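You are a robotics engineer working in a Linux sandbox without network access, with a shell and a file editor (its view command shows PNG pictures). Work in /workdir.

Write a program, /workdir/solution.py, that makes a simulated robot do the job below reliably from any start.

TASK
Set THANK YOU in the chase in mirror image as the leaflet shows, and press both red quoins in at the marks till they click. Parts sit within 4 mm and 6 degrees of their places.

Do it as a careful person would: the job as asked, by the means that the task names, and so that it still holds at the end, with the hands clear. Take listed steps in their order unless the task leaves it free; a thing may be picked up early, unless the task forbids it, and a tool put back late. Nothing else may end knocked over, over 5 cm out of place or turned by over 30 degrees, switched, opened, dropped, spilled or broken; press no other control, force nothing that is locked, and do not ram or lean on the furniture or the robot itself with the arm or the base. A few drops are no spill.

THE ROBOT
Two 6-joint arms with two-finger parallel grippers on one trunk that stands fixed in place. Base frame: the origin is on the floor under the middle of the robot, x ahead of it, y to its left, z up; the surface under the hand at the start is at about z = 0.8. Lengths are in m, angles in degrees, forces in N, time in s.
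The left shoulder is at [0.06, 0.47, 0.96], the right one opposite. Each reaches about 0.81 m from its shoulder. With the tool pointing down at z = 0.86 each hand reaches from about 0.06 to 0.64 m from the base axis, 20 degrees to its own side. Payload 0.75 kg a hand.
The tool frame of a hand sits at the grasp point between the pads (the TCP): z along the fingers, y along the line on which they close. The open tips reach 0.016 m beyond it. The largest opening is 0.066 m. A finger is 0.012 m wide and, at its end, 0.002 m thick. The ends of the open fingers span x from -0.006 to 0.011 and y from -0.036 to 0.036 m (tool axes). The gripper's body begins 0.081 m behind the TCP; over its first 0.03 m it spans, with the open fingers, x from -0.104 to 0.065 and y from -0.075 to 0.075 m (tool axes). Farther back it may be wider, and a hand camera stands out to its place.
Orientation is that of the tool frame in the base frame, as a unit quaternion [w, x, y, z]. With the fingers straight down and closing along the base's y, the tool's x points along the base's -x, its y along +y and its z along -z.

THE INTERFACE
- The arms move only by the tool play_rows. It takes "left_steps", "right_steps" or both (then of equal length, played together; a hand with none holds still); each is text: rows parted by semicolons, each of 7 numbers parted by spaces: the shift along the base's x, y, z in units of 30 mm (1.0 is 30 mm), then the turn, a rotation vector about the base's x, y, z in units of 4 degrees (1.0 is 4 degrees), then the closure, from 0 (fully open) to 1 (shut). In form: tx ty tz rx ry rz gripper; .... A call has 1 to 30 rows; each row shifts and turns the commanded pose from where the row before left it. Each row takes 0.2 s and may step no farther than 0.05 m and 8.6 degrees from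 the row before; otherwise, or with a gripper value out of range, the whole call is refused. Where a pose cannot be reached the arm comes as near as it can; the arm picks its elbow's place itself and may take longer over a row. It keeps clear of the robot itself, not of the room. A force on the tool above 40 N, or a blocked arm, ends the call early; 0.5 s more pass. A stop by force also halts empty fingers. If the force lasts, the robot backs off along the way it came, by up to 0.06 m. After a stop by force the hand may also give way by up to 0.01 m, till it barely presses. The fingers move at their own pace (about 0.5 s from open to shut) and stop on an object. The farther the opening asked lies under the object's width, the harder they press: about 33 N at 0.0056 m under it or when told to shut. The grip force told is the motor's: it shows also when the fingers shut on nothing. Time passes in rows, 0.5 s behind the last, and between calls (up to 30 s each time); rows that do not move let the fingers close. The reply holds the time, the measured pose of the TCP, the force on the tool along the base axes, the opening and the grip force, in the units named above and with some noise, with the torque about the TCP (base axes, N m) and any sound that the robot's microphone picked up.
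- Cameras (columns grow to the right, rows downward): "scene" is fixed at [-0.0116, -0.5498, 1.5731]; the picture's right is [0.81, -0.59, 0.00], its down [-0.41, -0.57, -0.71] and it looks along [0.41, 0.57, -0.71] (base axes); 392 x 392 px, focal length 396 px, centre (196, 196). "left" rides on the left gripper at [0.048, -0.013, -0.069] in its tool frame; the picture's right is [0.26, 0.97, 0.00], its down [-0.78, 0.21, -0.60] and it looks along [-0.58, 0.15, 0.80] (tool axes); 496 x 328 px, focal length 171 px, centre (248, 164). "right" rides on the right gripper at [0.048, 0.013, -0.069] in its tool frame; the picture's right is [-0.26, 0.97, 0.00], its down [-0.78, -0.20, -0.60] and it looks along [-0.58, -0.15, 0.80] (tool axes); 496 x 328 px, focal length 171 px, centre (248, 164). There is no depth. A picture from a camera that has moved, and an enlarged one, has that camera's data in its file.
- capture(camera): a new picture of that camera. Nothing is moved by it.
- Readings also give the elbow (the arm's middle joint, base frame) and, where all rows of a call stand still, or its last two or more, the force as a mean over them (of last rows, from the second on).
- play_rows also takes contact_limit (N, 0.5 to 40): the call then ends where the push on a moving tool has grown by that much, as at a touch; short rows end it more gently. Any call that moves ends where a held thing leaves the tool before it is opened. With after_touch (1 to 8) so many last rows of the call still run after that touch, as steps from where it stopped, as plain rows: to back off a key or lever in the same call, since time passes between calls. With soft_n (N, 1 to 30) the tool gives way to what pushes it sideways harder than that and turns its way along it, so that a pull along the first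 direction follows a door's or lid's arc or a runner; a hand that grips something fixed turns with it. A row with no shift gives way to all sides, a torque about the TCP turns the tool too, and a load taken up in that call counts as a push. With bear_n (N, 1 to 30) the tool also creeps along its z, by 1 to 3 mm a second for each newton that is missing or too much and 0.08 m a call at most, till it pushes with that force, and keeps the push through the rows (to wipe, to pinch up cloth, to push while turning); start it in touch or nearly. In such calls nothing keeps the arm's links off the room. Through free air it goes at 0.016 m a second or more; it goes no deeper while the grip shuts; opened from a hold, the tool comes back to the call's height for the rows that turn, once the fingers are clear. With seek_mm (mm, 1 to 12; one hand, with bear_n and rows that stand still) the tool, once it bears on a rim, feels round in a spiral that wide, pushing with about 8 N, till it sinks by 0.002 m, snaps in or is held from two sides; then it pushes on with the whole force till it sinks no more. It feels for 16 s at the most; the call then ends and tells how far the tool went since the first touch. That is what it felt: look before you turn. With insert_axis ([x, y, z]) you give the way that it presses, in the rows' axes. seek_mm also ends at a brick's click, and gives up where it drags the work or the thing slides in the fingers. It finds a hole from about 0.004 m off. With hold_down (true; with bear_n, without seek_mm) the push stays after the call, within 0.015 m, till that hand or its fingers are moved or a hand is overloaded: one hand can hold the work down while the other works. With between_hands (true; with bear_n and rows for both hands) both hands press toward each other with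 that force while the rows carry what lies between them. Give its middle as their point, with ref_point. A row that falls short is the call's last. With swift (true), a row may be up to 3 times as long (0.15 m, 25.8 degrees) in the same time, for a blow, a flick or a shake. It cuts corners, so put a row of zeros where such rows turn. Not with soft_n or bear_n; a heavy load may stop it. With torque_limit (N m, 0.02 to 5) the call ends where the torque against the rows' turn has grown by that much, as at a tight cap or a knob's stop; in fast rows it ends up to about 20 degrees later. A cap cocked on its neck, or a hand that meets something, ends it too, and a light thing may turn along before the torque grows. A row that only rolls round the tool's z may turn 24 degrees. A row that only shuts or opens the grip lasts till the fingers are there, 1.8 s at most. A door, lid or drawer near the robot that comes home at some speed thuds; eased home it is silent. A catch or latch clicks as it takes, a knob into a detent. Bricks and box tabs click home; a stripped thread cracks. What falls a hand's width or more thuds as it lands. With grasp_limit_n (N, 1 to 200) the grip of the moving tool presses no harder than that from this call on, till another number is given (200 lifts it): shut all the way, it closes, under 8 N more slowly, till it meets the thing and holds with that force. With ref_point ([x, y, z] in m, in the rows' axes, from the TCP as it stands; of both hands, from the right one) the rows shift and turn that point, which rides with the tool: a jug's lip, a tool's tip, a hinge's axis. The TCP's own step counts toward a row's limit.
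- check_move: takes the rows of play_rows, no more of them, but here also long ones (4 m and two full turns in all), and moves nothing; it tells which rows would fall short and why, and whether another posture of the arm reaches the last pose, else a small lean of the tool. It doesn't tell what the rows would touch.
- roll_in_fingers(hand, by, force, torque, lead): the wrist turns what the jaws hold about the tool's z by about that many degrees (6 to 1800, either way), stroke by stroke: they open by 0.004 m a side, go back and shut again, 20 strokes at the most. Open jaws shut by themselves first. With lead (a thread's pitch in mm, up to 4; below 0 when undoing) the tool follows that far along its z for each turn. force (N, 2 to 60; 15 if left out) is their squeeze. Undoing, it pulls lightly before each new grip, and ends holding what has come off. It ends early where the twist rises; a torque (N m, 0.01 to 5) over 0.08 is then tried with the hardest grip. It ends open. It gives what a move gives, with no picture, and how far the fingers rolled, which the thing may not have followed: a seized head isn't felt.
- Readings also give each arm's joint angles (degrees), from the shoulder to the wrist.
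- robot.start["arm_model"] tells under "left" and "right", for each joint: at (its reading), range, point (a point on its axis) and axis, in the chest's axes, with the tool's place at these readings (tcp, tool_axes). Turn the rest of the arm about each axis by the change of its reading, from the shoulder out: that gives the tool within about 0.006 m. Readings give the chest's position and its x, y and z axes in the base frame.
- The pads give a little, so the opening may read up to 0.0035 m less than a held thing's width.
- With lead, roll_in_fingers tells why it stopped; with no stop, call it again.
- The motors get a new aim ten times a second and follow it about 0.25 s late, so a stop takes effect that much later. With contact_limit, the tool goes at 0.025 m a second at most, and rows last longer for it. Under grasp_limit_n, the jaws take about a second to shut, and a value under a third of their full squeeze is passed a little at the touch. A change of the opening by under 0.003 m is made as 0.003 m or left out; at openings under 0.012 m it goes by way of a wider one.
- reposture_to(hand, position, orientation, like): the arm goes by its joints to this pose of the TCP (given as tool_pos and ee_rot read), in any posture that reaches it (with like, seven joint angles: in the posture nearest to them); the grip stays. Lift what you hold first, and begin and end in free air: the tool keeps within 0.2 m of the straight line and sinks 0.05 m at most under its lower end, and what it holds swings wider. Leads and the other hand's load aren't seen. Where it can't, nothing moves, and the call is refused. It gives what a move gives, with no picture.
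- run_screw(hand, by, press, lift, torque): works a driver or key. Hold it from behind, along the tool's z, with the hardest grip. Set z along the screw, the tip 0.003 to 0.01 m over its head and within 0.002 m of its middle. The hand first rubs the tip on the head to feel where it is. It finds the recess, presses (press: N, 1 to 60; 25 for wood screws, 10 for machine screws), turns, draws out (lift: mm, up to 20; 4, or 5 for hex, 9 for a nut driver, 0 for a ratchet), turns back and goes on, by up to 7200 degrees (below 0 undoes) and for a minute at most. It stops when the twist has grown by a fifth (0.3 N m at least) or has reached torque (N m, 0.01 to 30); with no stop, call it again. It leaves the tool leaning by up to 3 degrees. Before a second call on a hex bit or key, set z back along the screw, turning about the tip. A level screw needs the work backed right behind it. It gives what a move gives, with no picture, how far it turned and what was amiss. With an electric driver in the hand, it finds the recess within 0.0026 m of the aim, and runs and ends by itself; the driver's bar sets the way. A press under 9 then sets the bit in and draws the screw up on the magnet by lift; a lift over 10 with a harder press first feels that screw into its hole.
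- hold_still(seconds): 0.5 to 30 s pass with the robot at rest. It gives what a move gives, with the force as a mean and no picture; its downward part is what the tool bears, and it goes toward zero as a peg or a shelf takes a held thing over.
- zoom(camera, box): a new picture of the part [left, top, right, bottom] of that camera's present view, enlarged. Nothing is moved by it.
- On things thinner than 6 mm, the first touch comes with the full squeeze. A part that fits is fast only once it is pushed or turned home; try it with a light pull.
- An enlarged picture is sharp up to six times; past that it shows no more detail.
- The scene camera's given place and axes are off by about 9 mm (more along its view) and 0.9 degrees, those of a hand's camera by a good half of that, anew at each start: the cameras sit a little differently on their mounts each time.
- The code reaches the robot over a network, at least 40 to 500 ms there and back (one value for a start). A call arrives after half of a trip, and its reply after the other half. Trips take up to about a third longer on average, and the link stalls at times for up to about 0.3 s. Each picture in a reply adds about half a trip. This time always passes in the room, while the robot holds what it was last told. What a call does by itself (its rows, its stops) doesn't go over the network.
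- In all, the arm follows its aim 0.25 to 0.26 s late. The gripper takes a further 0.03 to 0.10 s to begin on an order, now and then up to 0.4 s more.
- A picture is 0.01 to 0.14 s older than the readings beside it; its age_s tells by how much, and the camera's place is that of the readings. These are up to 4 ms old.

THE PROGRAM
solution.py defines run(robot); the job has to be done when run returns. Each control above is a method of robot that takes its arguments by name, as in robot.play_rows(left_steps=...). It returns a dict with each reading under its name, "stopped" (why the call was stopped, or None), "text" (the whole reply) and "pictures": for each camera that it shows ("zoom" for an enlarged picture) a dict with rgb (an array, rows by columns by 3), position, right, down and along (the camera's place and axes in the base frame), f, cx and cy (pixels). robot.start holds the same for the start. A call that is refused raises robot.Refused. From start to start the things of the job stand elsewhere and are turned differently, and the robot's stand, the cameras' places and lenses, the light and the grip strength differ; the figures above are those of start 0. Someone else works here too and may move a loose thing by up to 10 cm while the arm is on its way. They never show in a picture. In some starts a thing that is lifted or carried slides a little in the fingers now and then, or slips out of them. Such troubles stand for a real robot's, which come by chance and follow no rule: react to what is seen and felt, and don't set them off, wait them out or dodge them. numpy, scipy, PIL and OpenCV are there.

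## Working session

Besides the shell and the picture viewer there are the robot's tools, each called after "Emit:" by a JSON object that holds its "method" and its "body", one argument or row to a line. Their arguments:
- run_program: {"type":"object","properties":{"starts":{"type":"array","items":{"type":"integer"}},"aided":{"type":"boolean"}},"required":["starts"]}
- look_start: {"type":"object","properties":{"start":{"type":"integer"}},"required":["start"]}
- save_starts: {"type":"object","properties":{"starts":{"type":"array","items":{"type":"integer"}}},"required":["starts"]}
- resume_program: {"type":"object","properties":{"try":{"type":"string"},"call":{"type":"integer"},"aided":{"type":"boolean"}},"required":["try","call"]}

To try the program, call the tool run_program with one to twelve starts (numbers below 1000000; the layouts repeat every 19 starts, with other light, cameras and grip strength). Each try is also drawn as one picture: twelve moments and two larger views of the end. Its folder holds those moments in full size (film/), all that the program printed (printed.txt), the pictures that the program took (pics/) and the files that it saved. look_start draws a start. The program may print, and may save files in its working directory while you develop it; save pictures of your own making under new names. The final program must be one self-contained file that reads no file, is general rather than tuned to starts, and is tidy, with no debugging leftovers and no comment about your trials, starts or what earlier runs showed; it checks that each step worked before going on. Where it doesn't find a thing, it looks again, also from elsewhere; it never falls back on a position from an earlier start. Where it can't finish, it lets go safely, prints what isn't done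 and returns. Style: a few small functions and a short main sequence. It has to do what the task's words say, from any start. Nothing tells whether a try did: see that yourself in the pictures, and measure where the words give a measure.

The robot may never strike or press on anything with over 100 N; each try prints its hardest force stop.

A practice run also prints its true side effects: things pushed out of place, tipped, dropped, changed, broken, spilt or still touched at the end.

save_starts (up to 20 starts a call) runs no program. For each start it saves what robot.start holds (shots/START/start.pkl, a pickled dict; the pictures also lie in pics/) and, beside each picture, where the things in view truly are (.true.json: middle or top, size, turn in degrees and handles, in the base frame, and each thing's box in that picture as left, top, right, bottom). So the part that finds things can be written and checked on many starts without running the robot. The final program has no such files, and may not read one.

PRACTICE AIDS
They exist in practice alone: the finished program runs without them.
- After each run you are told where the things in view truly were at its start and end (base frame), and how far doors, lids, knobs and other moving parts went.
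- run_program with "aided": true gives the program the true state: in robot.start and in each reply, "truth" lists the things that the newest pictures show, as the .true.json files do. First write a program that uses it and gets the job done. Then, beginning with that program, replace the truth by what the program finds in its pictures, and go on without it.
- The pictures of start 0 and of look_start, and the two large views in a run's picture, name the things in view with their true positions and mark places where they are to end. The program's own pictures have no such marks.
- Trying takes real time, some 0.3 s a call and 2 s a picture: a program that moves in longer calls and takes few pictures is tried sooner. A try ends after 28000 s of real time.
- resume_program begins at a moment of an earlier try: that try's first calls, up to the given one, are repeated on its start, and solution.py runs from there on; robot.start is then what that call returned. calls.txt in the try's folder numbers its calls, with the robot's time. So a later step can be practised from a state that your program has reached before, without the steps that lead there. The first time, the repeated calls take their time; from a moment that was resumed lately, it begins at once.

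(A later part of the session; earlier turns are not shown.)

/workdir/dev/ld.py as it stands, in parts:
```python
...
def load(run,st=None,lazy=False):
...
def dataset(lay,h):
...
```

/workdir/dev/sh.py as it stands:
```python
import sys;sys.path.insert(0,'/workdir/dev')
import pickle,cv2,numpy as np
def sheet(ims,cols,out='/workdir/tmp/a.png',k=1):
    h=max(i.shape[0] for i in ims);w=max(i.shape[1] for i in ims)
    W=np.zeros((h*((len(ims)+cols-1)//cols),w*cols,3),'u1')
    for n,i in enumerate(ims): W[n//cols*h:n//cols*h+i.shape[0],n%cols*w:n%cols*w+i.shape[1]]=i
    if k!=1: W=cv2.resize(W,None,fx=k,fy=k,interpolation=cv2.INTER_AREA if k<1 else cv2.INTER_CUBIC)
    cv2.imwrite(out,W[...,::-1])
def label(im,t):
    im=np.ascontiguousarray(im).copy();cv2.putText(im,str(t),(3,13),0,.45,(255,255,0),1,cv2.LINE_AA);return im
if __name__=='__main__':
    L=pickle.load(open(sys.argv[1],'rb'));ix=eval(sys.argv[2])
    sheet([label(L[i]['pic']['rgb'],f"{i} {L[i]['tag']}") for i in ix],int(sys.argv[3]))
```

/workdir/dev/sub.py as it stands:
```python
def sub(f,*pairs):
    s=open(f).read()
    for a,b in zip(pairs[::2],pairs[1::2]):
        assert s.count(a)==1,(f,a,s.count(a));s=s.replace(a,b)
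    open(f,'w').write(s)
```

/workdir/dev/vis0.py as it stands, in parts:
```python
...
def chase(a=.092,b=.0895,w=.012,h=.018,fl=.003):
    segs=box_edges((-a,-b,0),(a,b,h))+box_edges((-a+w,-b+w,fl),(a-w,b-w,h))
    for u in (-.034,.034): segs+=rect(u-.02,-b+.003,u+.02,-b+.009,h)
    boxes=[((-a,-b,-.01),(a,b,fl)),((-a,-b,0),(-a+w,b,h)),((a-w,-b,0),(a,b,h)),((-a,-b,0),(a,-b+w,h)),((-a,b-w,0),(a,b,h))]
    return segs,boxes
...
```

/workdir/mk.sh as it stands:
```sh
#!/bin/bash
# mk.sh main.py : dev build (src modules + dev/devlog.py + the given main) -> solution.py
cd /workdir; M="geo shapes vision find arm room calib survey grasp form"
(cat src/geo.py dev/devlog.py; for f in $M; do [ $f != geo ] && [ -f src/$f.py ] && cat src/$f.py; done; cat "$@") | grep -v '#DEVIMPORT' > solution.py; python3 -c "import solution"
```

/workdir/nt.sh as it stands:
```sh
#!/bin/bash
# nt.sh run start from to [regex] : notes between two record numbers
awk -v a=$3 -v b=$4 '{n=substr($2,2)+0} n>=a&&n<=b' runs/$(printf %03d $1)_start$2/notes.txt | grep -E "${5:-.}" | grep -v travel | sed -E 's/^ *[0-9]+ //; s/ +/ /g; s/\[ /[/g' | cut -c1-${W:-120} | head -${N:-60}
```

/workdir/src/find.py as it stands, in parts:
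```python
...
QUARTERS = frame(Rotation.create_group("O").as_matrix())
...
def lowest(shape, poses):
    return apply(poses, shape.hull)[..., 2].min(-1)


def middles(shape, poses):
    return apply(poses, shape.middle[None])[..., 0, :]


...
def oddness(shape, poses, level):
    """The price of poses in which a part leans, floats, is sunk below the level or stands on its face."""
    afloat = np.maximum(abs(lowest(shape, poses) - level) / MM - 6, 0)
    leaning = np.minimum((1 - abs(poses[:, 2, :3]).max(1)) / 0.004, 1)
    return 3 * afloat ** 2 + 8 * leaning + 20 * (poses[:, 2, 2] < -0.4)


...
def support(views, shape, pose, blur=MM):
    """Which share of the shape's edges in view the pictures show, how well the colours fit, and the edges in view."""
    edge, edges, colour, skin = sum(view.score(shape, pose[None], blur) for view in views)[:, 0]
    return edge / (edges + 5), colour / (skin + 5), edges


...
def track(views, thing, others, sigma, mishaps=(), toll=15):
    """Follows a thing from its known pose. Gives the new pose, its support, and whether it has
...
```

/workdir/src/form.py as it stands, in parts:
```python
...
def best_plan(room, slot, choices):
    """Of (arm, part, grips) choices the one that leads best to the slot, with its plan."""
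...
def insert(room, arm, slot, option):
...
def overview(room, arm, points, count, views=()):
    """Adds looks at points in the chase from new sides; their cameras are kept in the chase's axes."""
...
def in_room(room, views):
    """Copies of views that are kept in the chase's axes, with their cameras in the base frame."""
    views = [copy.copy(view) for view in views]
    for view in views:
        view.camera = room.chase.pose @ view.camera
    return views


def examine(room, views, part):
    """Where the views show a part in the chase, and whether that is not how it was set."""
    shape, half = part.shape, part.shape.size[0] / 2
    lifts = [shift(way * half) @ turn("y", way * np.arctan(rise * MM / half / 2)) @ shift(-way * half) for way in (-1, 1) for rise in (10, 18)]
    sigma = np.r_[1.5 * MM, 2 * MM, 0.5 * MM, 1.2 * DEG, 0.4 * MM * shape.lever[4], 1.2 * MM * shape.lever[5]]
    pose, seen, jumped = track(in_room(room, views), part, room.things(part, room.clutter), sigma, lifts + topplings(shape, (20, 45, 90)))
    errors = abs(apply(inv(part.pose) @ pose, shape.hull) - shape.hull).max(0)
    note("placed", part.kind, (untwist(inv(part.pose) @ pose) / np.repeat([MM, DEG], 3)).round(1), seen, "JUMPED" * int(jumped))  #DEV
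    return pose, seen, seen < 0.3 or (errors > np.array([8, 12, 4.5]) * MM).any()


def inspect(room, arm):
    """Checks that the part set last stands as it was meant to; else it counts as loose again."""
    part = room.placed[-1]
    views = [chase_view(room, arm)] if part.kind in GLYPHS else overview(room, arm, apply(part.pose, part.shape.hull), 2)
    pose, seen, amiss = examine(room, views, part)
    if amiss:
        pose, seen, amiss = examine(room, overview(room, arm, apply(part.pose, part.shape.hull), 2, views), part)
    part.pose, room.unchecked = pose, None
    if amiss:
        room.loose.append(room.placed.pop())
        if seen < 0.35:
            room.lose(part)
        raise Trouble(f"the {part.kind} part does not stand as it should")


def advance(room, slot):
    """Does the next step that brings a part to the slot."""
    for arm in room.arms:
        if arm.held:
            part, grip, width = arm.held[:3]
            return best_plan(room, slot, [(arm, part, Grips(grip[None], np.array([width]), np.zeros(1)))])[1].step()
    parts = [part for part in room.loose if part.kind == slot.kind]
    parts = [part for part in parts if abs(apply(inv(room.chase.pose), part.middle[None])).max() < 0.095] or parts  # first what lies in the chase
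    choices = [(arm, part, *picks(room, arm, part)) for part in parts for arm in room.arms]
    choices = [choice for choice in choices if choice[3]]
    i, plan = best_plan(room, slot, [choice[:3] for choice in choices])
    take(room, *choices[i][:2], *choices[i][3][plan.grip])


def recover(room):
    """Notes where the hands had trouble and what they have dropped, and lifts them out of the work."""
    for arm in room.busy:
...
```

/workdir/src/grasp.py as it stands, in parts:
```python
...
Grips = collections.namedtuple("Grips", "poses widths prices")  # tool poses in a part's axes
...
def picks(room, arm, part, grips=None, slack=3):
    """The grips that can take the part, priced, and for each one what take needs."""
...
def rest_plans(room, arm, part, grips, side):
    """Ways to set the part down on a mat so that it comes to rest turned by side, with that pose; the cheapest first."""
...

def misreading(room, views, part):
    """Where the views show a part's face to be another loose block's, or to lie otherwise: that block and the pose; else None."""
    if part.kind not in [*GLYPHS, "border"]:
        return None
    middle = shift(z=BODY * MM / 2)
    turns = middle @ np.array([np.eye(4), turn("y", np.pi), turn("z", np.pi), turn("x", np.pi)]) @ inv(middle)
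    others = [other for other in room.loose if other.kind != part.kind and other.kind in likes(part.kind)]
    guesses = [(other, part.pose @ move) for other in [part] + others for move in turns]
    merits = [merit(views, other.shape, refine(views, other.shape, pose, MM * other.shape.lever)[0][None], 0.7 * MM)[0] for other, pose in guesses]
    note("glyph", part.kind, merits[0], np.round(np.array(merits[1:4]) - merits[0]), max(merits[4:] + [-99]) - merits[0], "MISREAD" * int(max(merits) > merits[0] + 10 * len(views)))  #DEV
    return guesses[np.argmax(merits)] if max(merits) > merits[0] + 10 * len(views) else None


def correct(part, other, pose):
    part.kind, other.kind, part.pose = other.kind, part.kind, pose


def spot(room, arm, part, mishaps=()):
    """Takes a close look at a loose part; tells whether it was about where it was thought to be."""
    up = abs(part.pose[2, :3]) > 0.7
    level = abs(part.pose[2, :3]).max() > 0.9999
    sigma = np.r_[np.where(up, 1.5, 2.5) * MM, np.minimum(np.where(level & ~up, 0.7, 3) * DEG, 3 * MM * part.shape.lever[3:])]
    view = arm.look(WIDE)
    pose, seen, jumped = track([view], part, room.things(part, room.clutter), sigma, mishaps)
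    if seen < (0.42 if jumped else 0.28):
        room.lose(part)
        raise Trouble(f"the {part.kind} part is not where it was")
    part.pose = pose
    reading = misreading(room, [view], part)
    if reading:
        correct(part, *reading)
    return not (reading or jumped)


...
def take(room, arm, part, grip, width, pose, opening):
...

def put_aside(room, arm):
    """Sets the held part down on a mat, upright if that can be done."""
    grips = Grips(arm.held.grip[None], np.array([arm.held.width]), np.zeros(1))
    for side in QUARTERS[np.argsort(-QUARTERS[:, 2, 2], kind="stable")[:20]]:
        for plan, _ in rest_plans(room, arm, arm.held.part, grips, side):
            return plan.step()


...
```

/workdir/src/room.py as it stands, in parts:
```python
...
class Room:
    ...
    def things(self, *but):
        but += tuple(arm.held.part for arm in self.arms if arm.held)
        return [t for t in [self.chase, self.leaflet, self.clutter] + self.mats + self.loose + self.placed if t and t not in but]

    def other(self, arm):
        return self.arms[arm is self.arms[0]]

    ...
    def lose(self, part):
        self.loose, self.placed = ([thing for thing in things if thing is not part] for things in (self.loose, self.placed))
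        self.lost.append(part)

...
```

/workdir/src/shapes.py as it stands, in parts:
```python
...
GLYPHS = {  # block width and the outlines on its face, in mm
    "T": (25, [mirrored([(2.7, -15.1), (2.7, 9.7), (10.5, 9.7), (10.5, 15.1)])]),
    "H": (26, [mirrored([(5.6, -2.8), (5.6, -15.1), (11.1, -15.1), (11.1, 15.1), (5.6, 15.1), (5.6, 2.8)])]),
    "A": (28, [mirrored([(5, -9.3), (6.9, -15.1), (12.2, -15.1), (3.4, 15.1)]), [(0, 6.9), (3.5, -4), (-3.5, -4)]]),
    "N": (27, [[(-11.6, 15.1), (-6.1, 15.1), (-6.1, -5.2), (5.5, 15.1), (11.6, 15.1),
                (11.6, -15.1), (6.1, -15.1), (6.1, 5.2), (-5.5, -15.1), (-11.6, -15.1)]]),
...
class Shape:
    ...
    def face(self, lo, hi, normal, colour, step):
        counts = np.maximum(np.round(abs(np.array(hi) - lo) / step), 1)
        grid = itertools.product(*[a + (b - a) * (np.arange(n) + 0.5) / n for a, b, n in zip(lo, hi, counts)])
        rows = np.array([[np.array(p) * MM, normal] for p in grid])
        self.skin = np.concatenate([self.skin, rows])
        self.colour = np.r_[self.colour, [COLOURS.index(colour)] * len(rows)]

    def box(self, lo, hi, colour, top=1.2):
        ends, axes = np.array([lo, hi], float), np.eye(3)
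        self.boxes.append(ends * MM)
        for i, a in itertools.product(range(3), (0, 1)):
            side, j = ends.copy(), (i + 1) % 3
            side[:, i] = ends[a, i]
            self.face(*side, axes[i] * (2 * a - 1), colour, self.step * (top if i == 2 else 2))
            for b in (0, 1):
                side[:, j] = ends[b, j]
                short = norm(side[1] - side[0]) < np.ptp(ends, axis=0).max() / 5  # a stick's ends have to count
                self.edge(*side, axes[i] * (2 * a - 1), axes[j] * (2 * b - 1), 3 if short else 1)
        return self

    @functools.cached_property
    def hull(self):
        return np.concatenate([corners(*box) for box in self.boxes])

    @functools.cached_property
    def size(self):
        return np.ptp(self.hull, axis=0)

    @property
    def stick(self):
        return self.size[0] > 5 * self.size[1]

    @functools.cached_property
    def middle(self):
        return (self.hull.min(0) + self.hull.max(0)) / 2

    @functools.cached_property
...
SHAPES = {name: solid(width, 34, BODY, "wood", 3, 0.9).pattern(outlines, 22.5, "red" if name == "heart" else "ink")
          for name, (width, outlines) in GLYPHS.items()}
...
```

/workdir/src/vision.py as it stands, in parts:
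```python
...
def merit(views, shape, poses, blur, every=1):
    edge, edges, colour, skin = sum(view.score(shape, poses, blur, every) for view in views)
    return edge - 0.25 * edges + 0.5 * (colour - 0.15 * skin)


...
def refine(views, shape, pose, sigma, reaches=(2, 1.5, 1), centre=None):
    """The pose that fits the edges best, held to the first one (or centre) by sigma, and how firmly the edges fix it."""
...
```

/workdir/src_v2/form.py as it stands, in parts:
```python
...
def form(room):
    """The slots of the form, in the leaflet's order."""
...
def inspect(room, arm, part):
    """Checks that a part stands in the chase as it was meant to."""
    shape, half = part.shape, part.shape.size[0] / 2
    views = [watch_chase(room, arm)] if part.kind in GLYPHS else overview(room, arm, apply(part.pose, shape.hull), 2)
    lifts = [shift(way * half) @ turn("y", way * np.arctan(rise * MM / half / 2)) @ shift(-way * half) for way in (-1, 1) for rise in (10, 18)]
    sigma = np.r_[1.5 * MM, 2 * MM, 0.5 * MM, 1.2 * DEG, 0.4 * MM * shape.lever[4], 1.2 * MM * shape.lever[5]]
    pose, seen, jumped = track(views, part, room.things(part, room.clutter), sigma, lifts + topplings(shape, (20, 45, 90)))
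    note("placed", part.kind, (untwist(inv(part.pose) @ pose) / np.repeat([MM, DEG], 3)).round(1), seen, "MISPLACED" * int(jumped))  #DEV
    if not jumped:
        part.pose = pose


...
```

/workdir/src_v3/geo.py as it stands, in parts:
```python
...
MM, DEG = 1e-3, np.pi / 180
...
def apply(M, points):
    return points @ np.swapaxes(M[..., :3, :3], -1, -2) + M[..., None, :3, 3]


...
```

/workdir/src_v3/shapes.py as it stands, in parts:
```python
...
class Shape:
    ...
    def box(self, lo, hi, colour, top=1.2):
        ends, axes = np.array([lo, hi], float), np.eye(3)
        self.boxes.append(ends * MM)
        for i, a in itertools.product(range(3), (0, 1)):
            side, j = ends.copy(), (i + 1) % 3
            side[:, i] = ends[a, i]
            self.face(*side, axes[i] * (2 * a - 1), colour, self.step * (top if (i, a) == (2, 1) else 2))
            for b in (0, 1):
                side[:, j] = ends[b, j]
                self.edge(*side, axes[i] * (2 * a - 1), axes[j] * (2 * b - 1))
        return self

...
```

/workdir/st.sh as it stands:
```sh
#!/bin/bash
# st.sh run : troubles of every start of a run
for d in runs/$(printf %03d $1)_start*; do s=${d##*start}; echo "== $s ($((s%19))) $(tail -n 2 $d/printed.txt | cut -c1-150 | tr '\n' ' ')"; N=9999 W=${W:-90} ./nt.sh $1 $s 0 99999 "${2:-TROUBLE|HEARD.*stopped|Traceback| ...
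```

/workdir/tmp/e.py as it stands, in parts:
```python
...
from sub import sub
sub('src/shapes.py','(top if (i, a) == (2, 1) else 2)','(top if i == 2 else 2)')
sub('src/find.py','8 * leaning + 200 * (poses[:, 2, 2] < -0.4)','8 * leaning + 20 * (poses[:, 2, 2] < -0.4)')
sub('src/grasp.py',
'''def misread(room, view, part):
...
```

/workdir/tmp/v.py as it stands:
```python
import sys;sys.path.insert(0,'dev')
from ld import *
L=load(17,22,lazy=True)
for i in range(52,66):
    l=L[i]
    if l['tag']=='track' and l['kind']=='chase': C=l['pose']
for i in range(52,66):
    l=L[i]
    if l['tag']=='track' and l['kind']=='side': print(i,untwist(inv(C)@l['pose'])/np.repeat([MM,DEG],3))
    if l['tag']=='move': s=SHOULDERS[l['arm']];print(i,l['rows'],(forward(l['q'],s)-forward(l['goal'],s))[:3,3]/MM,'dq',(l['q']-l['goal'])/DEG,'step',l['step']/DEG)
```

```bash
cd /workdir; cp -r src src_v4; cat dev/sub.py; cat > tmp/e1.py <<'EOF'
import sys; sys.path.insert(0,'dev')
from sub import sub
sub('src/grasp.py','''def misreading(room, views, part):
    """Where the views show a part's face to be another loose block's, or to lie otherwise: that block and the pose; else None."""
    if part.kind not in [*GLYPHS, "border"]:
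        return None
''','''def misreading(room, views, part, pose):
    """Where the views show the face of a part at the pose to lie otherwise, or to be another block's: whose it is and how it lies."""
    if part.kind not in [*GLYPHS, "border"]:
        return None
''',
'''    guesses = [(other, part.pose @ move) for other in [part] + others for move in turns]
    merits = [merit(views, other.shape, refine(views, other.shape, pose, MM * other.shape.lever)[0][None], 0.7 * MM)[0] for other, pose in guesses]
''','''    guesses = [(other, refine(views, other.shape, pose @ move, MM * other.shape.lever)[0]) for other in [part] + others for move in turns]
    merits = [merit(views, other.shape, guess[None], 0.7 * MM)[0] for other, guess in guesses]
''',
'''    reading = misreading(room, [view], part)
''','''    reading = misreading(room, [view], part, pose)
''')
sub('src/form.py','''    """Where the views show a part in the chase, and whether that is not how it was set."""
    shape, half = part.shape, part.shape.size[0] / 2
''','''    """Where and how well the views show a part in the chase, whether it is out of place, and its misreading."""
    shape, half, views = part.shape, part.shape.size[0] / 2, in_room(room, views)
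''',
'''track(in_room(room, views), part, room.things(part, room.clutter), sigma, lifts''','''track(views, part, room.things(part, room.clutter), sigma, lifts''',
'''    return pose, seen, seen < 0.3 or (errors > np.array([8, 12, 4.5]) * MM).any()
''','''    return pose, seen, seen < 0.3 or (errors > np.array([8, 12, 4.5]) * MM).any(), misreading(room, views, part, pose)
''',
'''    """Checks that the part set last stands as it was meant to; else it counts as loose again."""''',
'''    """Checks that the part set last is the right one and stands as it was meant to; else it counts as loose again."""''',
'''    pose, seen, amiss = examine(room, views, part)
    if amiss:
        pose, seen, amiss = examine(room, overview(room, arm, apply(part.pose, part.shape.hull), 2, views), part)
    part.pose, room.unchecked = pose, None
    if amiss:
        room.loose.append(room.placed.pop())
        if seen < 0.35:
            room.lose(part)
''','''    pose, seen, amiss, reading = examine(room, views, part)
    if amiss or reading:
        pose, seen, amiss, reading = examine(room, overview(room, arm, apply(part.pose, part.shape.hull), 2, views), part)
    part.pose, room.unchecked = pose, None
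    if amiss or reading:
        room.loose.append(room.placed.pop())
        if reading:
            correct(part, *reading)
        elif seen < 0.35:
            room.lose(part)
''',
'''def advance(room, slot):
    """Does the next step that brings a part to the slot."""
    for arm in room.arms:
        if arm.held:
            part, grip, width = arm.held[:3]
            return best_plan(room, slot, [(arm, part, Grips(grip[None], np.array([width]), np.zeros(1)))])[1].step()
    parts = [part for part in room.loose if part.kind == slot.kind]
    parts = [part for part in parts if abs(apply(inv(room.chase.pose), part.middle[None])).max() < 0.095] or parts  # first what lies in the chase
    choices = [(arm, part, *picks(room, arm, part)) for part in parts for arm in room.arms]
    choices = [choice for choice in choices if choice[3]]
    i, plan = best_plan(room, slot, [choice[:3] for choice in choices])
    take(room, *choices[i][:2], *choices[i][3][plan.grip])
''','''def advance(room, slot):
    """Does the next step that brings a part to the slot. What lies loose in the chase comes first, if only to be put aside."""
    for arm in room.arms:
        if arm.held and arm.held.part.kind != slot.kind:
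            return put_aside(room, arm)
        if arm.held:
            return best_plan(room, slot, [(arm, arm.held.part, present_grip(arm))])[1].step()
    strays = [part for part in room.loose if abs(apply(inv(room.chase.pose), part.middle[None])).max() < 0.095]
    choices = [(arm, part, *picks(room, arm, part)) for part in strays or room.loose if strays or part.kind == slot.kind for arm in room.arms]
    choices = [choice for choice in choices if choice[3]]
    for arm, part, grips, takes in sorted(choices, key=lambda choice: choice[2].prices.min()):
        if part.kind != slot.kind:
            return take(room, arm, part, *takes[grips.prices.argmin()])
    i, plan = best_plan(room, slot, [choice[:3] for choice in choices])
    take(room, *choices[i][:2], *choices[i][3][plan.grip])
''')
sub('src/grasp.py','''def put_aside(room, arm):
    """Sets the held part down on a mat, upright if that can be done."""
    grips = Grips(arm.held.grip[None], np.array([arm.held.width]), np.zeros(1))
    for side in QUARTERS[np.argsort(-QUARTERS[:, 2, 2], kind="stable")[:20]]:
        for plan, _ in rest_plans(room, arm, arm.held.part, grips, side):
''','''def present_grip(arm):
    return Grips(arm.held.grip[None], np.array([arm.held.width]), np.zeros(1))


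def put_aside(room, arm):
    """Sets the held part down on a mat, upright if that can be done."""
    for side in QUARTERS[np.argsort(-QUARTERS[:, 2, 2], kind="stable")]:
        for plan, _ in rest_plans(room, arm, arm.held.part, present_grip(arm), side):
''')
EOF
python3 tmp/e1.py; cat dev/t_plan.py; cat dev/t_find.py; ls tmp/F*.pkl | head -3; ls tmp/oldF | head -3
```

```text
def sub(f,*pairs):
    s=open(f).read()
    for a,b in zip(pairs[::2],pairs[1::2]):
        assert s.count(a)==1,(f,a,s.count(a));s=s.replace(a,b)
    open(f,'w').write(s)
# offline dry run of the planner on the found parts
from ld import *
def setup(lay):
    room,arm,vs,tr=dataset(lay,'left');_,a2,vr,_=dataset(lay,'right');room.arms[1].errors=a2.errors
    f=f'tmp/mats{lay}.pkl'
    if not os.path.exists(f): pickle.dump([find_mat(v,room.chase.pose[:2,3]+(0.01,s*.3)).pose for v,s in((vr,-1),(vs,1))],open(f,'wb'))
    room.mats=[Thing('mat',M) for M in pickle.load(open(f,'rb'))]
    room.clutter=Thing("clutter", shift(*room.mats[-1].pose[:3, 3] + (0.248, -0.14, 0)))
    M=pickle.load(open(f'tmp/leaf{lay}.pkl','rb'));room.leaflet.pose=flat(M,M[2,3])@turn('x',62*DEG)
    for h in 'lr': room.loose+=[Thing(k,M) for k,M,_ in pickle.load(open(f'tmp/F{lay}{h}.pkl','rb'))]
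    for t in room.loose:
        z=lowest(t.shape,t.pose);t.pose=seated(t.shape,t.pose,np.clip(z,TABLE,MAT) if z<0.8055 else MAT)
    return room
def one(lay):
    room=setup(lay);out=[];t0=time.time();G=globals()
    for t in room.loose: bed(room,t)
    def take_(room,arm,part,grip,w,pose,op): arm.held=Hold(part,grip,w,grip,1);arm.width=w-GIVE;room.busy={arm}
    def set_down(room,arm,pose,rest): arm.held[0].pose=rest;arm.held=None;out[-1]+='S' if rest[2,2]>.5 else 'L'
    def hand_over(room,arm,pose,grip,w): o=room.other(arm);o.held=Hold(arm.held[0],grip,w,grip,1);o.width=w-GIVE;arm.held=None;out[-1]+='H';room.busy={o}
    def put(part,slot,gap):
        if slot.slide is not None:
            for o in room.placed[2:]: o.pose=room.chase.pose@o.home
        part.home,part.gap=slot.pose,gap if slot.slide is None else max(RELEASES[slot.kind][1],0)*MM
        part.pose=room.chase.pose@slot.pose@shift(y=-part.gap);room.placed.append(part)
    def insert(room,arm,slot,opt):
        part,g=arm.held[:2];room.loose.remove(part);put(part,slot,opt[1]);arm.held=None
        t=np.degrees(np.arcsin((opt[3]@g)[:3,2]@(1,0,0)));x=(g@PAD)[0,3]/MM
        out[-1]+=arm.name[0]+('%d'%(opt[1]/MM) if slot.slide is None and opt[1] else '')+('t%d'%t if abs(t)>25 else '')+('x%d'%x if abs(x)>25 else '')+('W' if part.kind=='quoin' and arm.width>.02 else '')+('r%d'%opt[2] if opt[2] and not slot.slide else '');return part
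    def note(*a):
        if a[0]=='plan' and min(a[-1])>float(sys.argv[2]): out[-1]+='(%.0f)'%min(a[-1])
    G.update(take=take_,set_down=set_down,hand_over=hand_over,insert=insert,note=note);room.travel=lambda*a,**k:0
    import ld;vars(ld).update({k:G[k] for k in 'take set_down hand_over insert note'.split()})
    while len(room.placed)<PARTS:
        slot=next_slot(room)
        out.append(slot.kind[:2]+':')
        try: set_next(room)
        except Failure as e:
            out[-1]+='FAIL'
            pickle.dump(([(t.kind,t.pose) for t in room.loose],[(t.kind,t.pose) for t in room.placed],tuple(slot)),open(f'tmp/fail{lay}_{len(room.placed)}.pkl','wb'))
            for a in room.arms: a.held=None
            c=[t for t in room.loose if t.kind==slot.kind]
            if c: room.loose.remove(c[0])
            put(Thing(slot.kind,np.eye(4)),slot,slot.gaps[0])
    print(lay,*out,flush=True)
if __name__=='__main__': pmap(one,eval(sys.argv[1]))
from ld import *
def one(a):
    lay,h=a;room,arm,vs,tr=dataset(lay,h);t0=time.time();cv2.setNumThreads(1)
    M=pickle.load(open(f'tmp/leaf{lay}.pkl','rb'));room.leaflet.pose=flat(M,M[2,3])@turn('x',62*DEG)
    TH=find_parts(vs,WANT[h],*zone(room,arm),room.things(),LOW);F=[(t.kind,t.pose,t.readings[t.kind][0]-max([m for k,(m,_) in t.readings.items() if k!=t.kind]+[0])) for t in TH];out=[];used=[];bad=0
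    for k,M,m in F:
        e,c,n=support(vs,SHAPES[k],M);p=middles(SHAPES[k],M);tilt=np.degrees(np.arccos(M[2,2]))
        tt=[t for t in tr if t['kind']==k and norm(p[:2]-t['centre'][:2])<.014];used+=tt
        flag='' if tt else '?' if sum(t['kind']==k for t in tr)==WANT[h].count(k) else '~'
        if tt:
            dy=(np.degrees(np.arctan2(M[1,0],M[0,0]))-tt[0]['yaw'])
            per=180 if k in('H','N','O') or k not in GLYPHS else 360
            if abs(tilt-tt[0]['tilt'])>7: flag+='/t%d'%tt[0]['tilt']
            elif tilt<40 and abs((dy+per/2)%per-per/2)>6: flag+='/y%d'%((dy+180)%360-180)
        if flag.strip('~') or flag and (e<.55 and k!='quoin' or e<.42 or 4<tilt%90<86) or e<.38 or m<25 or len(sys.argv)>3: out.append(f"{k}{flag}:{tilt:.0f}({e*100:.0f},{c*100:.0f},{n:.0f},m{m:.0f})")
    miss=[(t['kind'],t['tilt']) for t in tr if not any(t is u for u in used)]
    T=pickle.load(open(f'tmp/T{lay}{h[0]}.pkl','rb'));miss+=[(k,int(merit(vs,SHAPES[k],M[None],MM)[0])) for k,M,*_ in T if h=='right' and not any(k==k2 and norm(untwist(inv(M)@M2)[:3])<.004 or norm(middles(SHAPES[k],M)-middles(SHAPES[k2],M2))<.002 for k2,M2,_ in F)]
    print(lay,h[0],'%.0fs'%(time.time()-t0),*out,'' if len(F)==len(WANT[h]) else 'ONLY%d'%len(F),*(['MISS',miss] if miss else []),flush=True)
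    pickle.dump(F,open(f'tmp/F{lay}{h[0]}.pkl','wb'))
pmap(one,[(l,h) for l in eval(sys.argv[1]) for h in SHOULDERS if h[0] in sys.argv[2]])
tmp/F0l.pkl
tmp/F0r.pkl
tmp/F10l.pkl
F0l.pkl
F0r.pkl
F10l.pkl
```

```bash
cd /workdir; ./mk.sh src/main.py; head -30 dev/ld.py; time timeout 570 python3 dev/t_find.py "range(19)" l 2>&1 | cut -c1-260
```

```text
import sys,os;os.environ['OMP_NUM_THREADS']='1';sys.path[:0]=['/workdir/dev','/workdir']
import subprocess,pickle,glob,time
from sh import sheet,label
_M="geo shapes vision find arm room calib survey grasp form".split()
_src=''.join(open(f'/workdir/src/{m}.py').read() for m in _M if os.path.exists(f'/workdir/src/{m}.py'))
_src='\n'.join(l for l in _src.split('\n') if '#DEVIMPORT' not in l)
VERB=[False]
def note(*a):
    if VERB[0]: print(*[('%.2f'%v if isinstance(v,(float,np.floating)) else np.array(v) if isinstance(v,tuple) else v) for v in a])
def record(*a,**k): pass
def heard(r): pass
open('/workdir/tmp/_all%d.py'%os.getpid(),'w').write(_src)
exec(compile(_src,'/workdir/tmp/_all%d.py'%os.getpid(),'exec'))
import atexit;atexit.register(lambda:os.remove('/workdir/tmp/_all%d.py'%os.getpid()))
np.set_printoptions(precision=2,suppress=True,linewidth=200,sign=' ',floatmode='fixed')
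def unpack(v):
    if isinstance(v,dict) and isinstance(v.get('rgb'),bytes): return dict(v,rgb=cv2.imdecode(np.frombuffer(v['rgb'],'u1'),1))
    if isinstance(v,list): return [unpack(a) for a in v]
    return v
def load(run,st=None,lazy=False):
    p=run if st is None else '/workdir/runs/%03d_start%d'%(run,st);L=[]
    for n in sorted(glob.glob(p+'/log*.pkl'),key=lambda n:(len(n),n)):
        f=open(n,'rb')
        while 1:
            try: l=pickle.load(f)
            except Exception: break
            L.append(l if lazy else {k:unpack(v) for k,v in l.items()})
    return L
def blank(L):
    """a room with the arms' mounts of a log"""
0 l 11s heart:18(45,70,338,m13) N:27(47,82,264,m15) quoin~:1(37,38,351,m66) N?:89(34,-5,139,m2) ONLY13
1 l 11s N:1(44,47,530,m24) quoin~:101(45,41,290,m70) Y:26(37,50,252,m30) 
2 l 12s T?:96(36,57,280,m0)  MISS [('Y', 18)]
3 l 13s quoin~:90(40,26,898,m171) T:4(45,72,337,m22) quoin~:71(44,32,416,m91) 
4 l 11s U/t90:178(40,74,250,m0) Y:20(48,71,188,m25) 
5 l 13s U:89(54,81,335,m8) K?:90(49,87,200,m0) N?:88(31,44,132,m2) ONLY13 MISS [('heart', 90)]
6 l 13s Y?:28(34,56,204,m25) quoin~:113(35,-8,594,m14)  MISS [('A', 29)]
7 l 13s quoin~:89(41,23,535,m101) H?:113(37,80,167,m0) quoin~:93(41,37,452,m96)  MISS [('Y', 19)]
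8 l 14s T?:90(46,80,309,m2) heart?:88(47,92,179,m6) quoin~:1(35,36,507,m90) N?:80(28,-9,470,m-18) ONLY13 MISS [('U', 90), ('heart', 90)]
9 l 13s H?:113(37,74,246,m2) quoin~:41(30,3,215,m-4) ONLY13 MISS [('N', 31)]
10 l 13s quoin~:87(42,13,789,m126) 
11 l 14s K:4(51,68,388,m11) 
12 l 13s quoin~:94(51,25,508,m144) 
13 l 13s 
14 l 14s H?:176(40,80,264,m0) quoin~:110(43,-3,438,m44) ONLY10 MISS [('T', 90), ('A', 21), ('Y', 90)]
15 l 14s K?:166(35,83,303,m0) quoin~:77(46,39,447,m118)  MISS [('heart', 90)]
16 l 13s U:1(51,34,438,m22) quoin~:91(37,26,513,m80) 
17 l 13s quoin~:94(44,39,394,m94) 
18 l 15s quoin~:75(39,37,553,m102) quoin~:90(40,10,688,m96) 
real	2m8.833s
user	4m2.622s
sys	0m1.561s
```

```bash
cd /workdir; sed -i 's/8 \* leaning + 20 \* (poses/8 * leaning + 45 * (poses/' src/find.py; time timeout 570 python3 dev/t_find.py "[0,2,4,5,7,8,9,14,15]" l 2>&1 | cut -c1-260; python3 - <<'EOF'
import pickle,numpy as np
for l in [0,2,4,5,7,8,9,14,15]:
    F=pickle.load(open(f'/workdir/tmp/oldF/F{l}l.pkl','rb'))
    print(l,len(F),' '.join(f"{k}:{np.degrees(np.arccos(M[2,2])):.0f}(m{m:.0f})" for k,M,m in F if m<25))
EOF
```

```text
0 l 12s heart:18(45,70,338,m13) N:27(47,82,264,m19) quoin~:1(37,38,351,m66) N?:89(34,-5,139,m2) ONLY13
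2 l 13s Y/t18:93(34,54,291,m3) 
4 l 12s H?:178(40,74,250,m0)  MISS [('U', 90)]
5 l 13s U:89(54,81,335,m7) H?:90(49,87,201,m0) quoin~:90(41,16,348,m60)  MISS [('heart', 90)]
7 l 13s Y:20(51,72,238,m2) quoin~:89(41,23,535,m100) quoin~:93(40,37,453,m94) 
8 l 13s H?:90(43,79,331,m0) heart?:89(47,92,179,m2) quoin~:1(35,36,504,m90)  MISS [('U', 90), ('heart', 90)]
9 l 13s U?:113(37,73,244,m0)  MISS [('N', 31)]
14 l 14s A:19(43,51,557,m1) U?:176(40,80,262,m1) quoin~:111(43,-3,439,m44) ONLY11 MISS [('T', 90), ('Y', 90)]
15 l 14s heart:89(48,77,312,m0) quoin~:76(46,39,446,m119) 
0 12 
2 12 Y:17(m6)
4 12 U:91(m-2)
5 12 U:89(m6) heart:88(m-1)
7 12 Y:20(m20)
8 12 heart:90(m-14) U:92(m-2)
9 12 
14 11 T:87(m-5)
15 12 heart:89(m-3)
real	1m3.703s
user	1m55.145s
sys	0m0.687s
```

```bash
cd /workdir; cat > tmp/t1.py <<'EOF'
import sys;sys.path.insert(0,'/workdir/dev')
from ld import *
for lay,k in [(4,'U'),(14,'T')]:
    room,arm,vs,tr=dataset(lay,'left')
    F=pickle.load(open(f'tmp/F{lay}l.pkl','rb'));O=pickle.load(open(f'tmp/oldF/F{lay}l.pkl','rb'))
    for name,FF in (('new',F),('old',O)):
        for kk,M,m in FF:
            if M[2,2]<-.5 or (name=='old' and kk==k):
                print(lay,name,kk,middles(SHAPES[kk],M).round(4)*1000,M[2,:3],lowest(SHAPES[kk],M)*1000,merit(vs,SHAPES[kk],M[None],MM),support(vs,SHAPES[kk],M))
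    print([t for t in tr if t['kind']==k])
EOF
python3 tmp/t1.py
```

```text
4 new H [ 466.70  272.40  815.10] [-0.00  0.04 -1.00] 804.1785833983089 [ 165.94] (np.float32(0.40248767), np.float32(0.7411369), np.float32(250.13673))
4 old U [ 464.20  272.70  812.00] [-1.00 -0.00 -0.02] 798.7375351262094 [ 115.01] (np.float32(0.50986075), np.float32(0.78000605), np.float32(259.16498))
[{'name': 'letter u block', 'centre': [0.453, 0.275, 0.813], 'size': [0.026, 0.034, 0.023], 'yaw': 8.0, 'tilt': 90, 'foot_top_z': [0.8, 0.826], 'kind': 'U'}]
14 new U [ 407.80  238.30  811.40] [-0.01 -0.06 -1.00] 799.9920304370717 [ 176.36] (np.float32(0.4014395), np.float32(0.79969203), np.float32(261.74866))
14 old T [ 406.40  238.50  811.10] [ 1.00  0.01  0.05] 798.0289463806364 [ 122.16] (np.float32(0.5455184), np.float32(0.6914342), np.float32(272.42026))
[{'name': 'letter t block', 'centre': [0.398, 0.239, 0.812], 'size': [0.025, 0.034, 0.023], 'yaw': -173.0, 'tilt': 90, 'foot_top_z': [0.8, 0.825], 'kind': 'T'}]
```

```bash
cd /workdir; cat > tmp/e2.py <<'EOF'
import sys; sys.path.insert(0,'dev')
from sub import sub
sub('src/shapes.py','(top if i == 2 else 2)','(top if (i, a) == (2, 1) else 2)')
sub('src/find.py','45 * (poses','30 * (poses')
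sub('src/grasp.py','''def misreading(room''','''@functools.cache
def backed(shape):
    """A piece of type with as many points on its back as on its face."""
    shape, half = copy.copy(shape), shape.size * (0.5, 0.5, 0) / MM
    shape.face(-half, half, (0, 0, -1), "wood", 3)
    return shape


def misreading(room''','merits = [merit(views, other.shape, guess[None]','merits = [merit(views, backed(other.shape), guess[None]')
EOF
python3 tmp/e2.py; cat dev/t_gl.py; timeout 570 python3 dev/t_find.py "[0,2,4,5,7,8,9,14,15]" l 2>&1 | cut -c1-260
```

```text
from ld import *
import re,ld
def one(d):
    txt=open(d+'/notes.txt').read();L=load(d,None,True);room=blank(L);out=[];res=[]
    ld.note=lambda*a:res.append(a) if a[0]=='glyph' else 0
    S=[(int(m[1]),m[2]) for m in re.finditer(r'#(\d+) (glyph|placed|clasp border)',txt)]
    for n,w in S:
        i=n-1
        while L[i]['tag']!='track': i-=1
        t=L[i]
        if t['kind'] not in [*GLYPHS,'border']: continue
        j=i
        while L[j]['tag']!='look': j-=1
        v=lookview(room,L[j]);v.camera=t['cameras'][-1];room.loose=[Thing(k,np.eye(4)) for k in GLYPHS]
        part=Thing(t['kind'],t['pose']);misreading(room,[v],part);a=res[-1]
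        face=v.facing(part.pose[None],np.array([[0,0,.02]]),np.array([[0,0,1.]]))[0,0]
        sym=t['kind'] in('H','N','O','border')
        out.append((d[5:],i,w[0],t['kind'],face,a[2],a[3][0],-99 if sym else a[3][1],a[4],a[3][1]))
    return out
R=sum(pmap(one,sorted(glob.glob('runs/0%s_start*'%sys.argv[1]))),[]);pickle.dump(R,open('tmp/gl.pkl','wb'))
for r in R:
    if max(r[6:10])>4 or r[4]>.45 and max(r[6:9])>-4: print(r[:4],*['%.1f'%x for x in r[4:]])
for w in 'gpc':
    A=np.array([r[4:] for r in R if r[2]==w]);print(w,len(A),'face',np.percentile(A[:,0],[0,5,50]),'back',np.percentile(A[A[:,0]>.45,2],[50,90,100]),'flip',np.percentile(A[A[:,0]>.45,3],[50,90,98]),'kind',np.percentile(A[A[:,0]>.45,4],[50,90,98]))
0 l 11s N:27(47,82,264,m25) quoin~:1(36,39,354,m65) 
2 l 13s Y:17(46,29,373,m8) 
4 l 11s K?:91(52,74,261,m2) quoin~:91(42,28,430,m77) quoin~:17(42,8,20,m-3) ONLY13 MISS [('U', 90)]
5 l 13s U:89(54,66,335,m7) T?:89(50,85,194,m2) Y?:91(31,8,135,m0) ONLY13 MISS [('heart', 90)]
7 l 14s quoin~:89(41,34,536,m110) quoin~:93(40,40,453,m95) 
8 l 14s T?:91(45,67,343,m20) quoin~:1(35,36,506,m90) T?:91(41,56,247,m1)  MISS [('U', 90), ('heart', 90)]
9 l 13s quoin~:42(30,4,200,m-3) ONLY13
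14 l 14s U?:90(53,62,284,m0) quoin~:110(43,5,439,m64) ONLY11 MISS [('T', 90), ('Y', 90)]
15 l 14s T?:90(49,81,301,m1) quoin~:77(46,40,447,m119)  MISS [('heart', 90)]
```

```bash
cd /workdir; sed -i 's/misreading(room,\[v\],part)/misreading(room,[v],part,part.pose)/' dev/t_gl.py; cp tmp/oldF/F*.pkl tmp/; time timeout 570 python3 dev/t_gl.py '3[01]' 2>&1 | cut -c1-200 | tail -30
```

```text
('030_start147', 530, 'g', 'Y') 0.3 22.2 -7.0 -1.0 9.0 -1.0
('030_start156', 296, 'p', 'K') 0.7 0.0 0.0 0.0 0.0 0.0
('031_start148', 450, 'p', 'Y') 0.8 17.7 -45.0 -30.0 2.2 -30.0
('031_start148', 505, 'g', 'heart') 0.4 31.5 18.0 2.0 17.9 2.0
('031_start148', 519, 'g', 'heart') 0.7 27.9 43.0 2.0 43.4 2.0
('031_start148', 523, 'g', 'heart') 0.7 23.8 39.0 -0.0 39.1 -0.0
('031_start148', 543, 'p', 'heart') 0.7 16.9 44.0 2.0 43.8 2.0
('031_start179', 500, 'g', 'U') 0.3 32.2 -9.0 10.0 8.2 10.0
('031_start179', 504, 'g', 'U') 0.8 10.0 -37.0 34.0 18.3 34.0
g 191 face [-0.41 -0.11  0.81] back [-45.50 -22.70  43.00] flip [-47.00 -24.00 -10.34] kind [-27.58 -15.58  -8.07]
p 143 face [ 0.62  0.70  0.83] back [-49.00 -33.00  44.00] flip [-54.00 -24.00  -9.04] kind [-25.91 -11.87  -5.87]
c 29 face [-0.16 -0.07  0.81] back [-56.00 -41.30 -30.00] flip [-99.00 -99.00 -99.00] kind [-195.64 -150.71 -145.86]
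real	0m31.712s
user	0m56.461s
sys	0m2.053s
```

```bash
cd /workdir; sed -i 's/^    for t in room.loose: bed(room,t)$/    for t in room.loose: bed(room,t)\n    for t in room.loose:\n        if os.environ.get("FLIP") and t.kind in [*GLYPHS,"border"] and t.pose[2,2]>.999: t.pose=seated(t.shape,t.pose@shift(*t.shape.middle)@turn("x",np.pi)@shift(*-t.shape.middle),lowest(t.shape,t.pose))/' dev/t_plan.py; FLIP=1 timeout 500 python3 dev/t_plan.py "[2,7,9,4]" 12 2>&1 | cut -c1-330; ./st.sh 31 | head -40 | cut -c1-200
```

```text
7 si:rt37x43r18 si:rx-41 bo:Hl34t37x33 sp:r57x-33r10 T:Ll70t45r10 H:LSl70t29r10 A:LSl70r10 N:Ll70t45r10 K:LSl70r10 sp:Srt-29x33 he:l29t37 Y:l29t45 O:Ll29t45 U:LSl29 he:LSl29 sp:rx34 bo:Hlt29 bl:r qu:Sl qu:LSl
2 si:lr10 si:r bo:Hl10t29 sp:r32t-29 T:LSl49 H:LSl49 A:l49 N:LSl49 K:LSl49 sp:r he:l24 Y:l24 O:l24 U:LSl24 he:LSl24 sp:r bo:Hlx-33 bl:r qu:Sl qu:Sl
9 si:rr18 si:r bo:Hl10t29 sp:r29 T:LSl45 H:l45 A:LSl45 N:l45t29 K:LSl45 sp:r he:LSl25 Y:LSl25 O:Ll25t45 U:Ll25t45 he:LSl25 sp:Hl bo:Hl bl:r qu:Sl qu:Sl
4 si:rt-37x63r18 si:rt29r10 bo:Hl42t-45 sp:r57t-37x36 K:LSl70t-37r10 N:LSl70t-29r10 A:Ll70t-45r10 H:LSl70r10 T:(12)LSl70r10 sp:Hlt-37 he:Sl29t-37r10 U:Sl29r10 O:l29t-29 Y:Sl29t-29 he:LSl29t-29 sp:FAIL bo:Hlt-29 bl:Hlx33 qu:LSlt-29 qu:LSl
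== 144 (11) 20 1707 
 #22  right arm was stopped on its way; #39  right arm was stopped on its way;
border 16: #649  border did not go in; #666  border did not go in; #683  border did not go in; #700  border did not go in;
blue 17: #761  blue did not go in; #778  blue did not go in;
== 148 (15) 20 1293 

quoin 18: #683  quoin is not where it was;
== 152 (0) 20 1394 

== 154 (2) 20 1271 

side 0: #79  chase is not where it was;
== 175 (4) 20 1769 

border 2: #183  border did not go in; #200  border did not go in;
quoin 18: #810 (left hand): the held thing left the tool; the commanded pose; #811  left arm was stopped;
== 179 (8) 20 1870 

spacer 9: #383  spacer is not where it was;
spacer 15: #650  spacer is not where it was;
```

```bash
cd /workdir; N=14 W=230 ./nt.sh 31 144 15 40 'HEARD|TROUBLE|misfit'; echo; N=40 W=170 ./nt.sh 31 144 590 800 'HEARD|TROUBLE|inserted|slid|plan|placed|====='; echo;  N=40 W=170 ./nt.sh 31 175 130 230 'HEARD|TROUBLE|inserted|slid|plan|placed|====='
```

```text
#22 TROUBLE the right arm was stopped on its way
#39 TROUBLE the right arm was stopped on its way

#604 inserted spacer (3.142 0.031 15) rise -0.344 0.849 [0.5 -1.9 2.9 -0.2 0.5 0.2]
#611 slid 3.946 5.236 4.930
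#623 placed spacer [-0.9 -3.8 0.2 0.2 0.1 -1. ] 0.602 
#624 ===== border 16
#624 plan border right insert (1.253)
#633 plan border right insert (0.759)
#648 inserted border (3.142 0.017 15) rise 14.923 16.176 [2. -11.1 16.3 -1.1 -0.4 0. ]
#649 TROUBLE the border part did not go in
#649 plan border right insert (1.049)
#665 inserted border (3.142 0.017 15) rise 2.683 11.460 [-0.3 -5.8 8.9 -1. 3.8 0.1]
#666 TROUBLE the border part did not go in
#666 plan border right insert (1.446)
#682 inserted border (3.142 0.017 15) rise 13.622 18.615 [2.7 -9.8 17.2 -1.2 -2. -0.4]
#683 TROUBLE the border part did not go in
#683 plan border right insert (1.790)
#699 inserted border (3.142 0.017 15) rise 14.662 15.692 [1.9 -11.1 15.9 -1.3 -0.2 -0.3]
#700 TROUBLE the border part did not go in
#700 plan border right insert (2.155)
#716 inserted border (3.142 0.017 15) rise -0.646 2.034 [0.6 -2.8 3.1 -0.5 -1.1 -0.3]
#723 slid 2.447 3.335 3.845
#735 placed border [-0.9 -6.5 0.5 1.1 0.3 -2.5] 0.551 JUMPED
#736 ===== blue 17
#736 plan blue right insert (1.232)
#745 plan blue right insert (0.609)
#760 inserted blue (3.142 0.013 15) rise 20.434 22.068 [3.9 -11. 22.2 -1.8 0.4 0.3]
#761 TROUBLE the blue part did not go in
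#761 plan blue right insert (1.991)
#777 inserted blue (3.142 0.013 15) rise 15.766 18.613 [3.1 -11.4 17.9 -1.7 -1. -0.2]
#778 TROUBLE the blue part did not go in
#778 plan blue right insert (2.536)
#794 inserted blue (3.142 0.013 15) rise 1.663 7.563 [0.4 -5.8 6.4 -1. -2.5 0.1]

#138 inserted side (3.142 0.007 10) rise 0.642 2.045 [-1. -1.6 4.1 0.1 0.5 0.1]
#145 slid -0.348 1.556 0.000
#157 placed side [-0.3 -3.5 -0.1 0.6 0.1 -0.4] 0.577 
#158 ===== border 2
#158 plan border right insert (1.545 inf)
#167 plan border right insert (0.600)
#182 inserted border (0.000 0.014 0) rise 1.393 19.118 [3.3 1.9 13.3 0.7 -7.6 -0.9]
#183 TROUBLE the border part did not go in
#183 plan border right insert (1.346)
#199 inserted border (0.000 0.010 0) rise 1.196 18.589 [3. 0.5 13. 0.9 -7.4 -0.5]
#200 TROUBLE the border part did not go in
#200 plan border right insert (2.445)
#216 inserted border (0.000 0.014 -10) rise -0.688 0.933 [0.8 0.8 3. 0.2 -0.7 0.1]
#227 placed border [-0.7 -0.1 0.4 0.3 0.2 0.5] 0.552 
#228 ===== spacer 3
#228 plan spacer right insert (1.524 1.781 1.616)
```

```bash
cd /workdir; N=60 W=190 ./nt.sh 31 144 633 667 'track|HEARD|face|clasp'; cat dev/v.py; python3 - <<'EOF'
import sys;sys.path.insert(0,'/workdir/dev')
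from ld import *
L=load(31,144,True)
for i in list(range(633,650))+list(range(18,24))+list(range(35,41)):
    l=L[i]
    if l['tag']=='move': print(i,l['arm'],l['touch'],l['rows'],'q',np.degrees(l['q']).round(0),'miss',np.degrees(l['q']-l['goal']).round(1))
    else: print(i,l['tag'],l.get('kind',''),l.get('arm',''))
EOF
```

```text
#634 face left 300 True
#637 track chase [0.2 -0.2 0.6 0.2 -0.1 -0. ] 0.638 gain [-0.] 
#639 track chase [0.4 0.4 -0.3 -0.1 -0.1 0.1] 0.576 gain [0.] 
#640 track border [-0.1 -0.2 0.3 0.4 0.5 -0.3] 0.527 gain [2. -92. -5. -6. -132.] 
#644 track chase [0.3 0.1 0.2 0.2 0. -0.1] 0.716 gain [0.] 
#646 track chase [0.5 1.3 -0.3 -0.1 0.1 0.6] 0.555 gain [6.] 
#647 track border [-0.4 -0. -0. 0.2 0.6 0.4] 0.489 gain [1. -81. -17. -5. -101.] 
#651 face left 299 True
#654 track chase [-0.2 -0. 0.8 0.2 -0.2 0.1] 0.633 gain [1.] 
#656 track chase [0. 0.8 -0.2 -0.4 0.1 0.2] 0.599 gain [1.] 
#657 track border [0.2 -0.3 1.1 0.2 0.2 -0.1] 0.519 gain [4. -90. -4. -3. -109.] 
#661 track chase [0. -0.2 0.2 0. -0.1 -0. ] 0.722 gain [0.] 
#663 track chase [-0.1 1.3 -0.3 -0.1 0.2 0.3] 0.575 gain [-3.] 
#664 track border [-1.2 0.5 -2.1 -0.2 4.3 0.4] 0.509 gain [-10. -73. -7. -11. -80.] 
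# v.py run start cols k idx... : the look at or before each record number, with the tracks that follow it (idx+'p': plain)
from ld import *
L=load(int(sys.argv[1]),int(sys.argv[2]),lazy=True);room=blank(L);ims=[];k=float(sys.argv[4])
for a in sys.argv[5:]:
    plain=a.endswith('p');i=min(int(a.rstrip('p')),len(L)-1)
    while L[i]['tag']!='look': i-=1
    v=lookview(room,L[i]);items=[];j=i+1;txt=f'#{i} {L[i]["arm"][0]}'
    v.rgb=np.uint8(255*(v.rgb/255)**.75)
    while j<len(L) and L[j]['tag']=='track':
        t=L[j];th=Thing(t['kind'],t['pose']);sh=copy.copy(th.shape);sh.edges=sh.edges[unhidden(v,th,[Thing(*o) for o in t['others']]).edges]
        items.append((sh,t['pose'],(0,255,255) if t['kind']!='chase' else (0,255,0)));txt+=' %s %.2f'%(t['kind'],t['support'][0]);j+=1
    if not plain: v.rgb[v.free==0]//=np.uint8((1,1,2))
    ims.append(label(draw(v,[] if plain else items,k),txt))
sheet(ims,int(sys.argv[3]))
633 right False 19 q [  54.00   51.00   52.00   12.00   45.00  130.00] miss [ 0.10  0.30 -0.50 -0.50 -0.10  0.60]
634 left False 21 q [ -10.00   47.00   44.00  -45.00  102.00 -162.00] miss [-0.00  0.00 -0.00  0.10  0.10 -0.00]
635 truth  
636 look  right
637 track chase 
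638 look  left
639 track chase 
640 track border 
641 right True 24 q [  52.00   51.00   61.00   26.00   30.00  117.00] miss [-0.30 -1.20 -0.40 -0.00 -0.10 -0.20]
642 truth  
643 look  right
644 track chase 
645 look  left
646 track chase 
647 track border 
648 right True 12 q [  54.00   49.00   56.00   14.00   41.00  128.00] miss [ 0.10  0.10  0.10 -0.20 -0.20  0.20]
649 left False 21 q [-13.00 -27.00 123.00  -0.00  84.00 -12.00] miss [-0.10  0.20 -0.10 -0.10  0.20 -0.20]
18 truth  
19 right False 19 q [ 36.00  51.00  49.00  49.00  68.00  73.00] miss [ 0.20  0.20 -1.50 -0.90  0.30  1.60]
20 truth  
21 right False 8 q [  46.00   44.00   42.00   25.00   64.00  143.00] miss [ 0.20  1.20 -2.90 -0.80  1.50  1.50]
22 right False 15 q [ 13.00 -27.00 122.00   0.00  84.00  13.00] miss [ 0.10  0.40 -1.60  0.40  1.10  0.20]
23 left False 9 q [-53.00  11.00  76.00  -0.00  85.00  -8.00] miss [-0.00  0.20  0.20  0.00  0.10  0.00]
35 left False 21 q [ -18.00   48.00   48.00  -36.00   86.00 -160.00] miss [ 0.00  0.30 -1.00  0.30  0.90 -0.30]
36 truth  
37 left False 21 q [-13.00 -27.00 123.00   0.00  84.00 -13.00] miss [-0.20  0.10 -0.20  0.00  0.10 -0.20]
38 right False 13 q [ 58.00  41.00  42.00 -14.00  78.00  12.00] miss [-0.00  1.00 -3.00  0.40  2.00 -0.50]
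39 right False 13 q [ 13.00 -27.00 122.00   0.00  84.00  13.00] miss [ 0.40 -0.10 -1.20  0.10  0.80  0.50]
40 left False 9 q [-58.00   2.00  91.00   5.00  71.00 -27.00] miss [-0.10  0.80 -0.50 -0.00  0.40 -0.20]
```

```bash
cd /workdir; python3 dev/v.py 31 144 2 1.2 636 643 638p 645p; python3 -c "
from PIL import Image; print(Image.open('/workdir/tmp/a.png').size)"
```

```text
(1190, 788)
```

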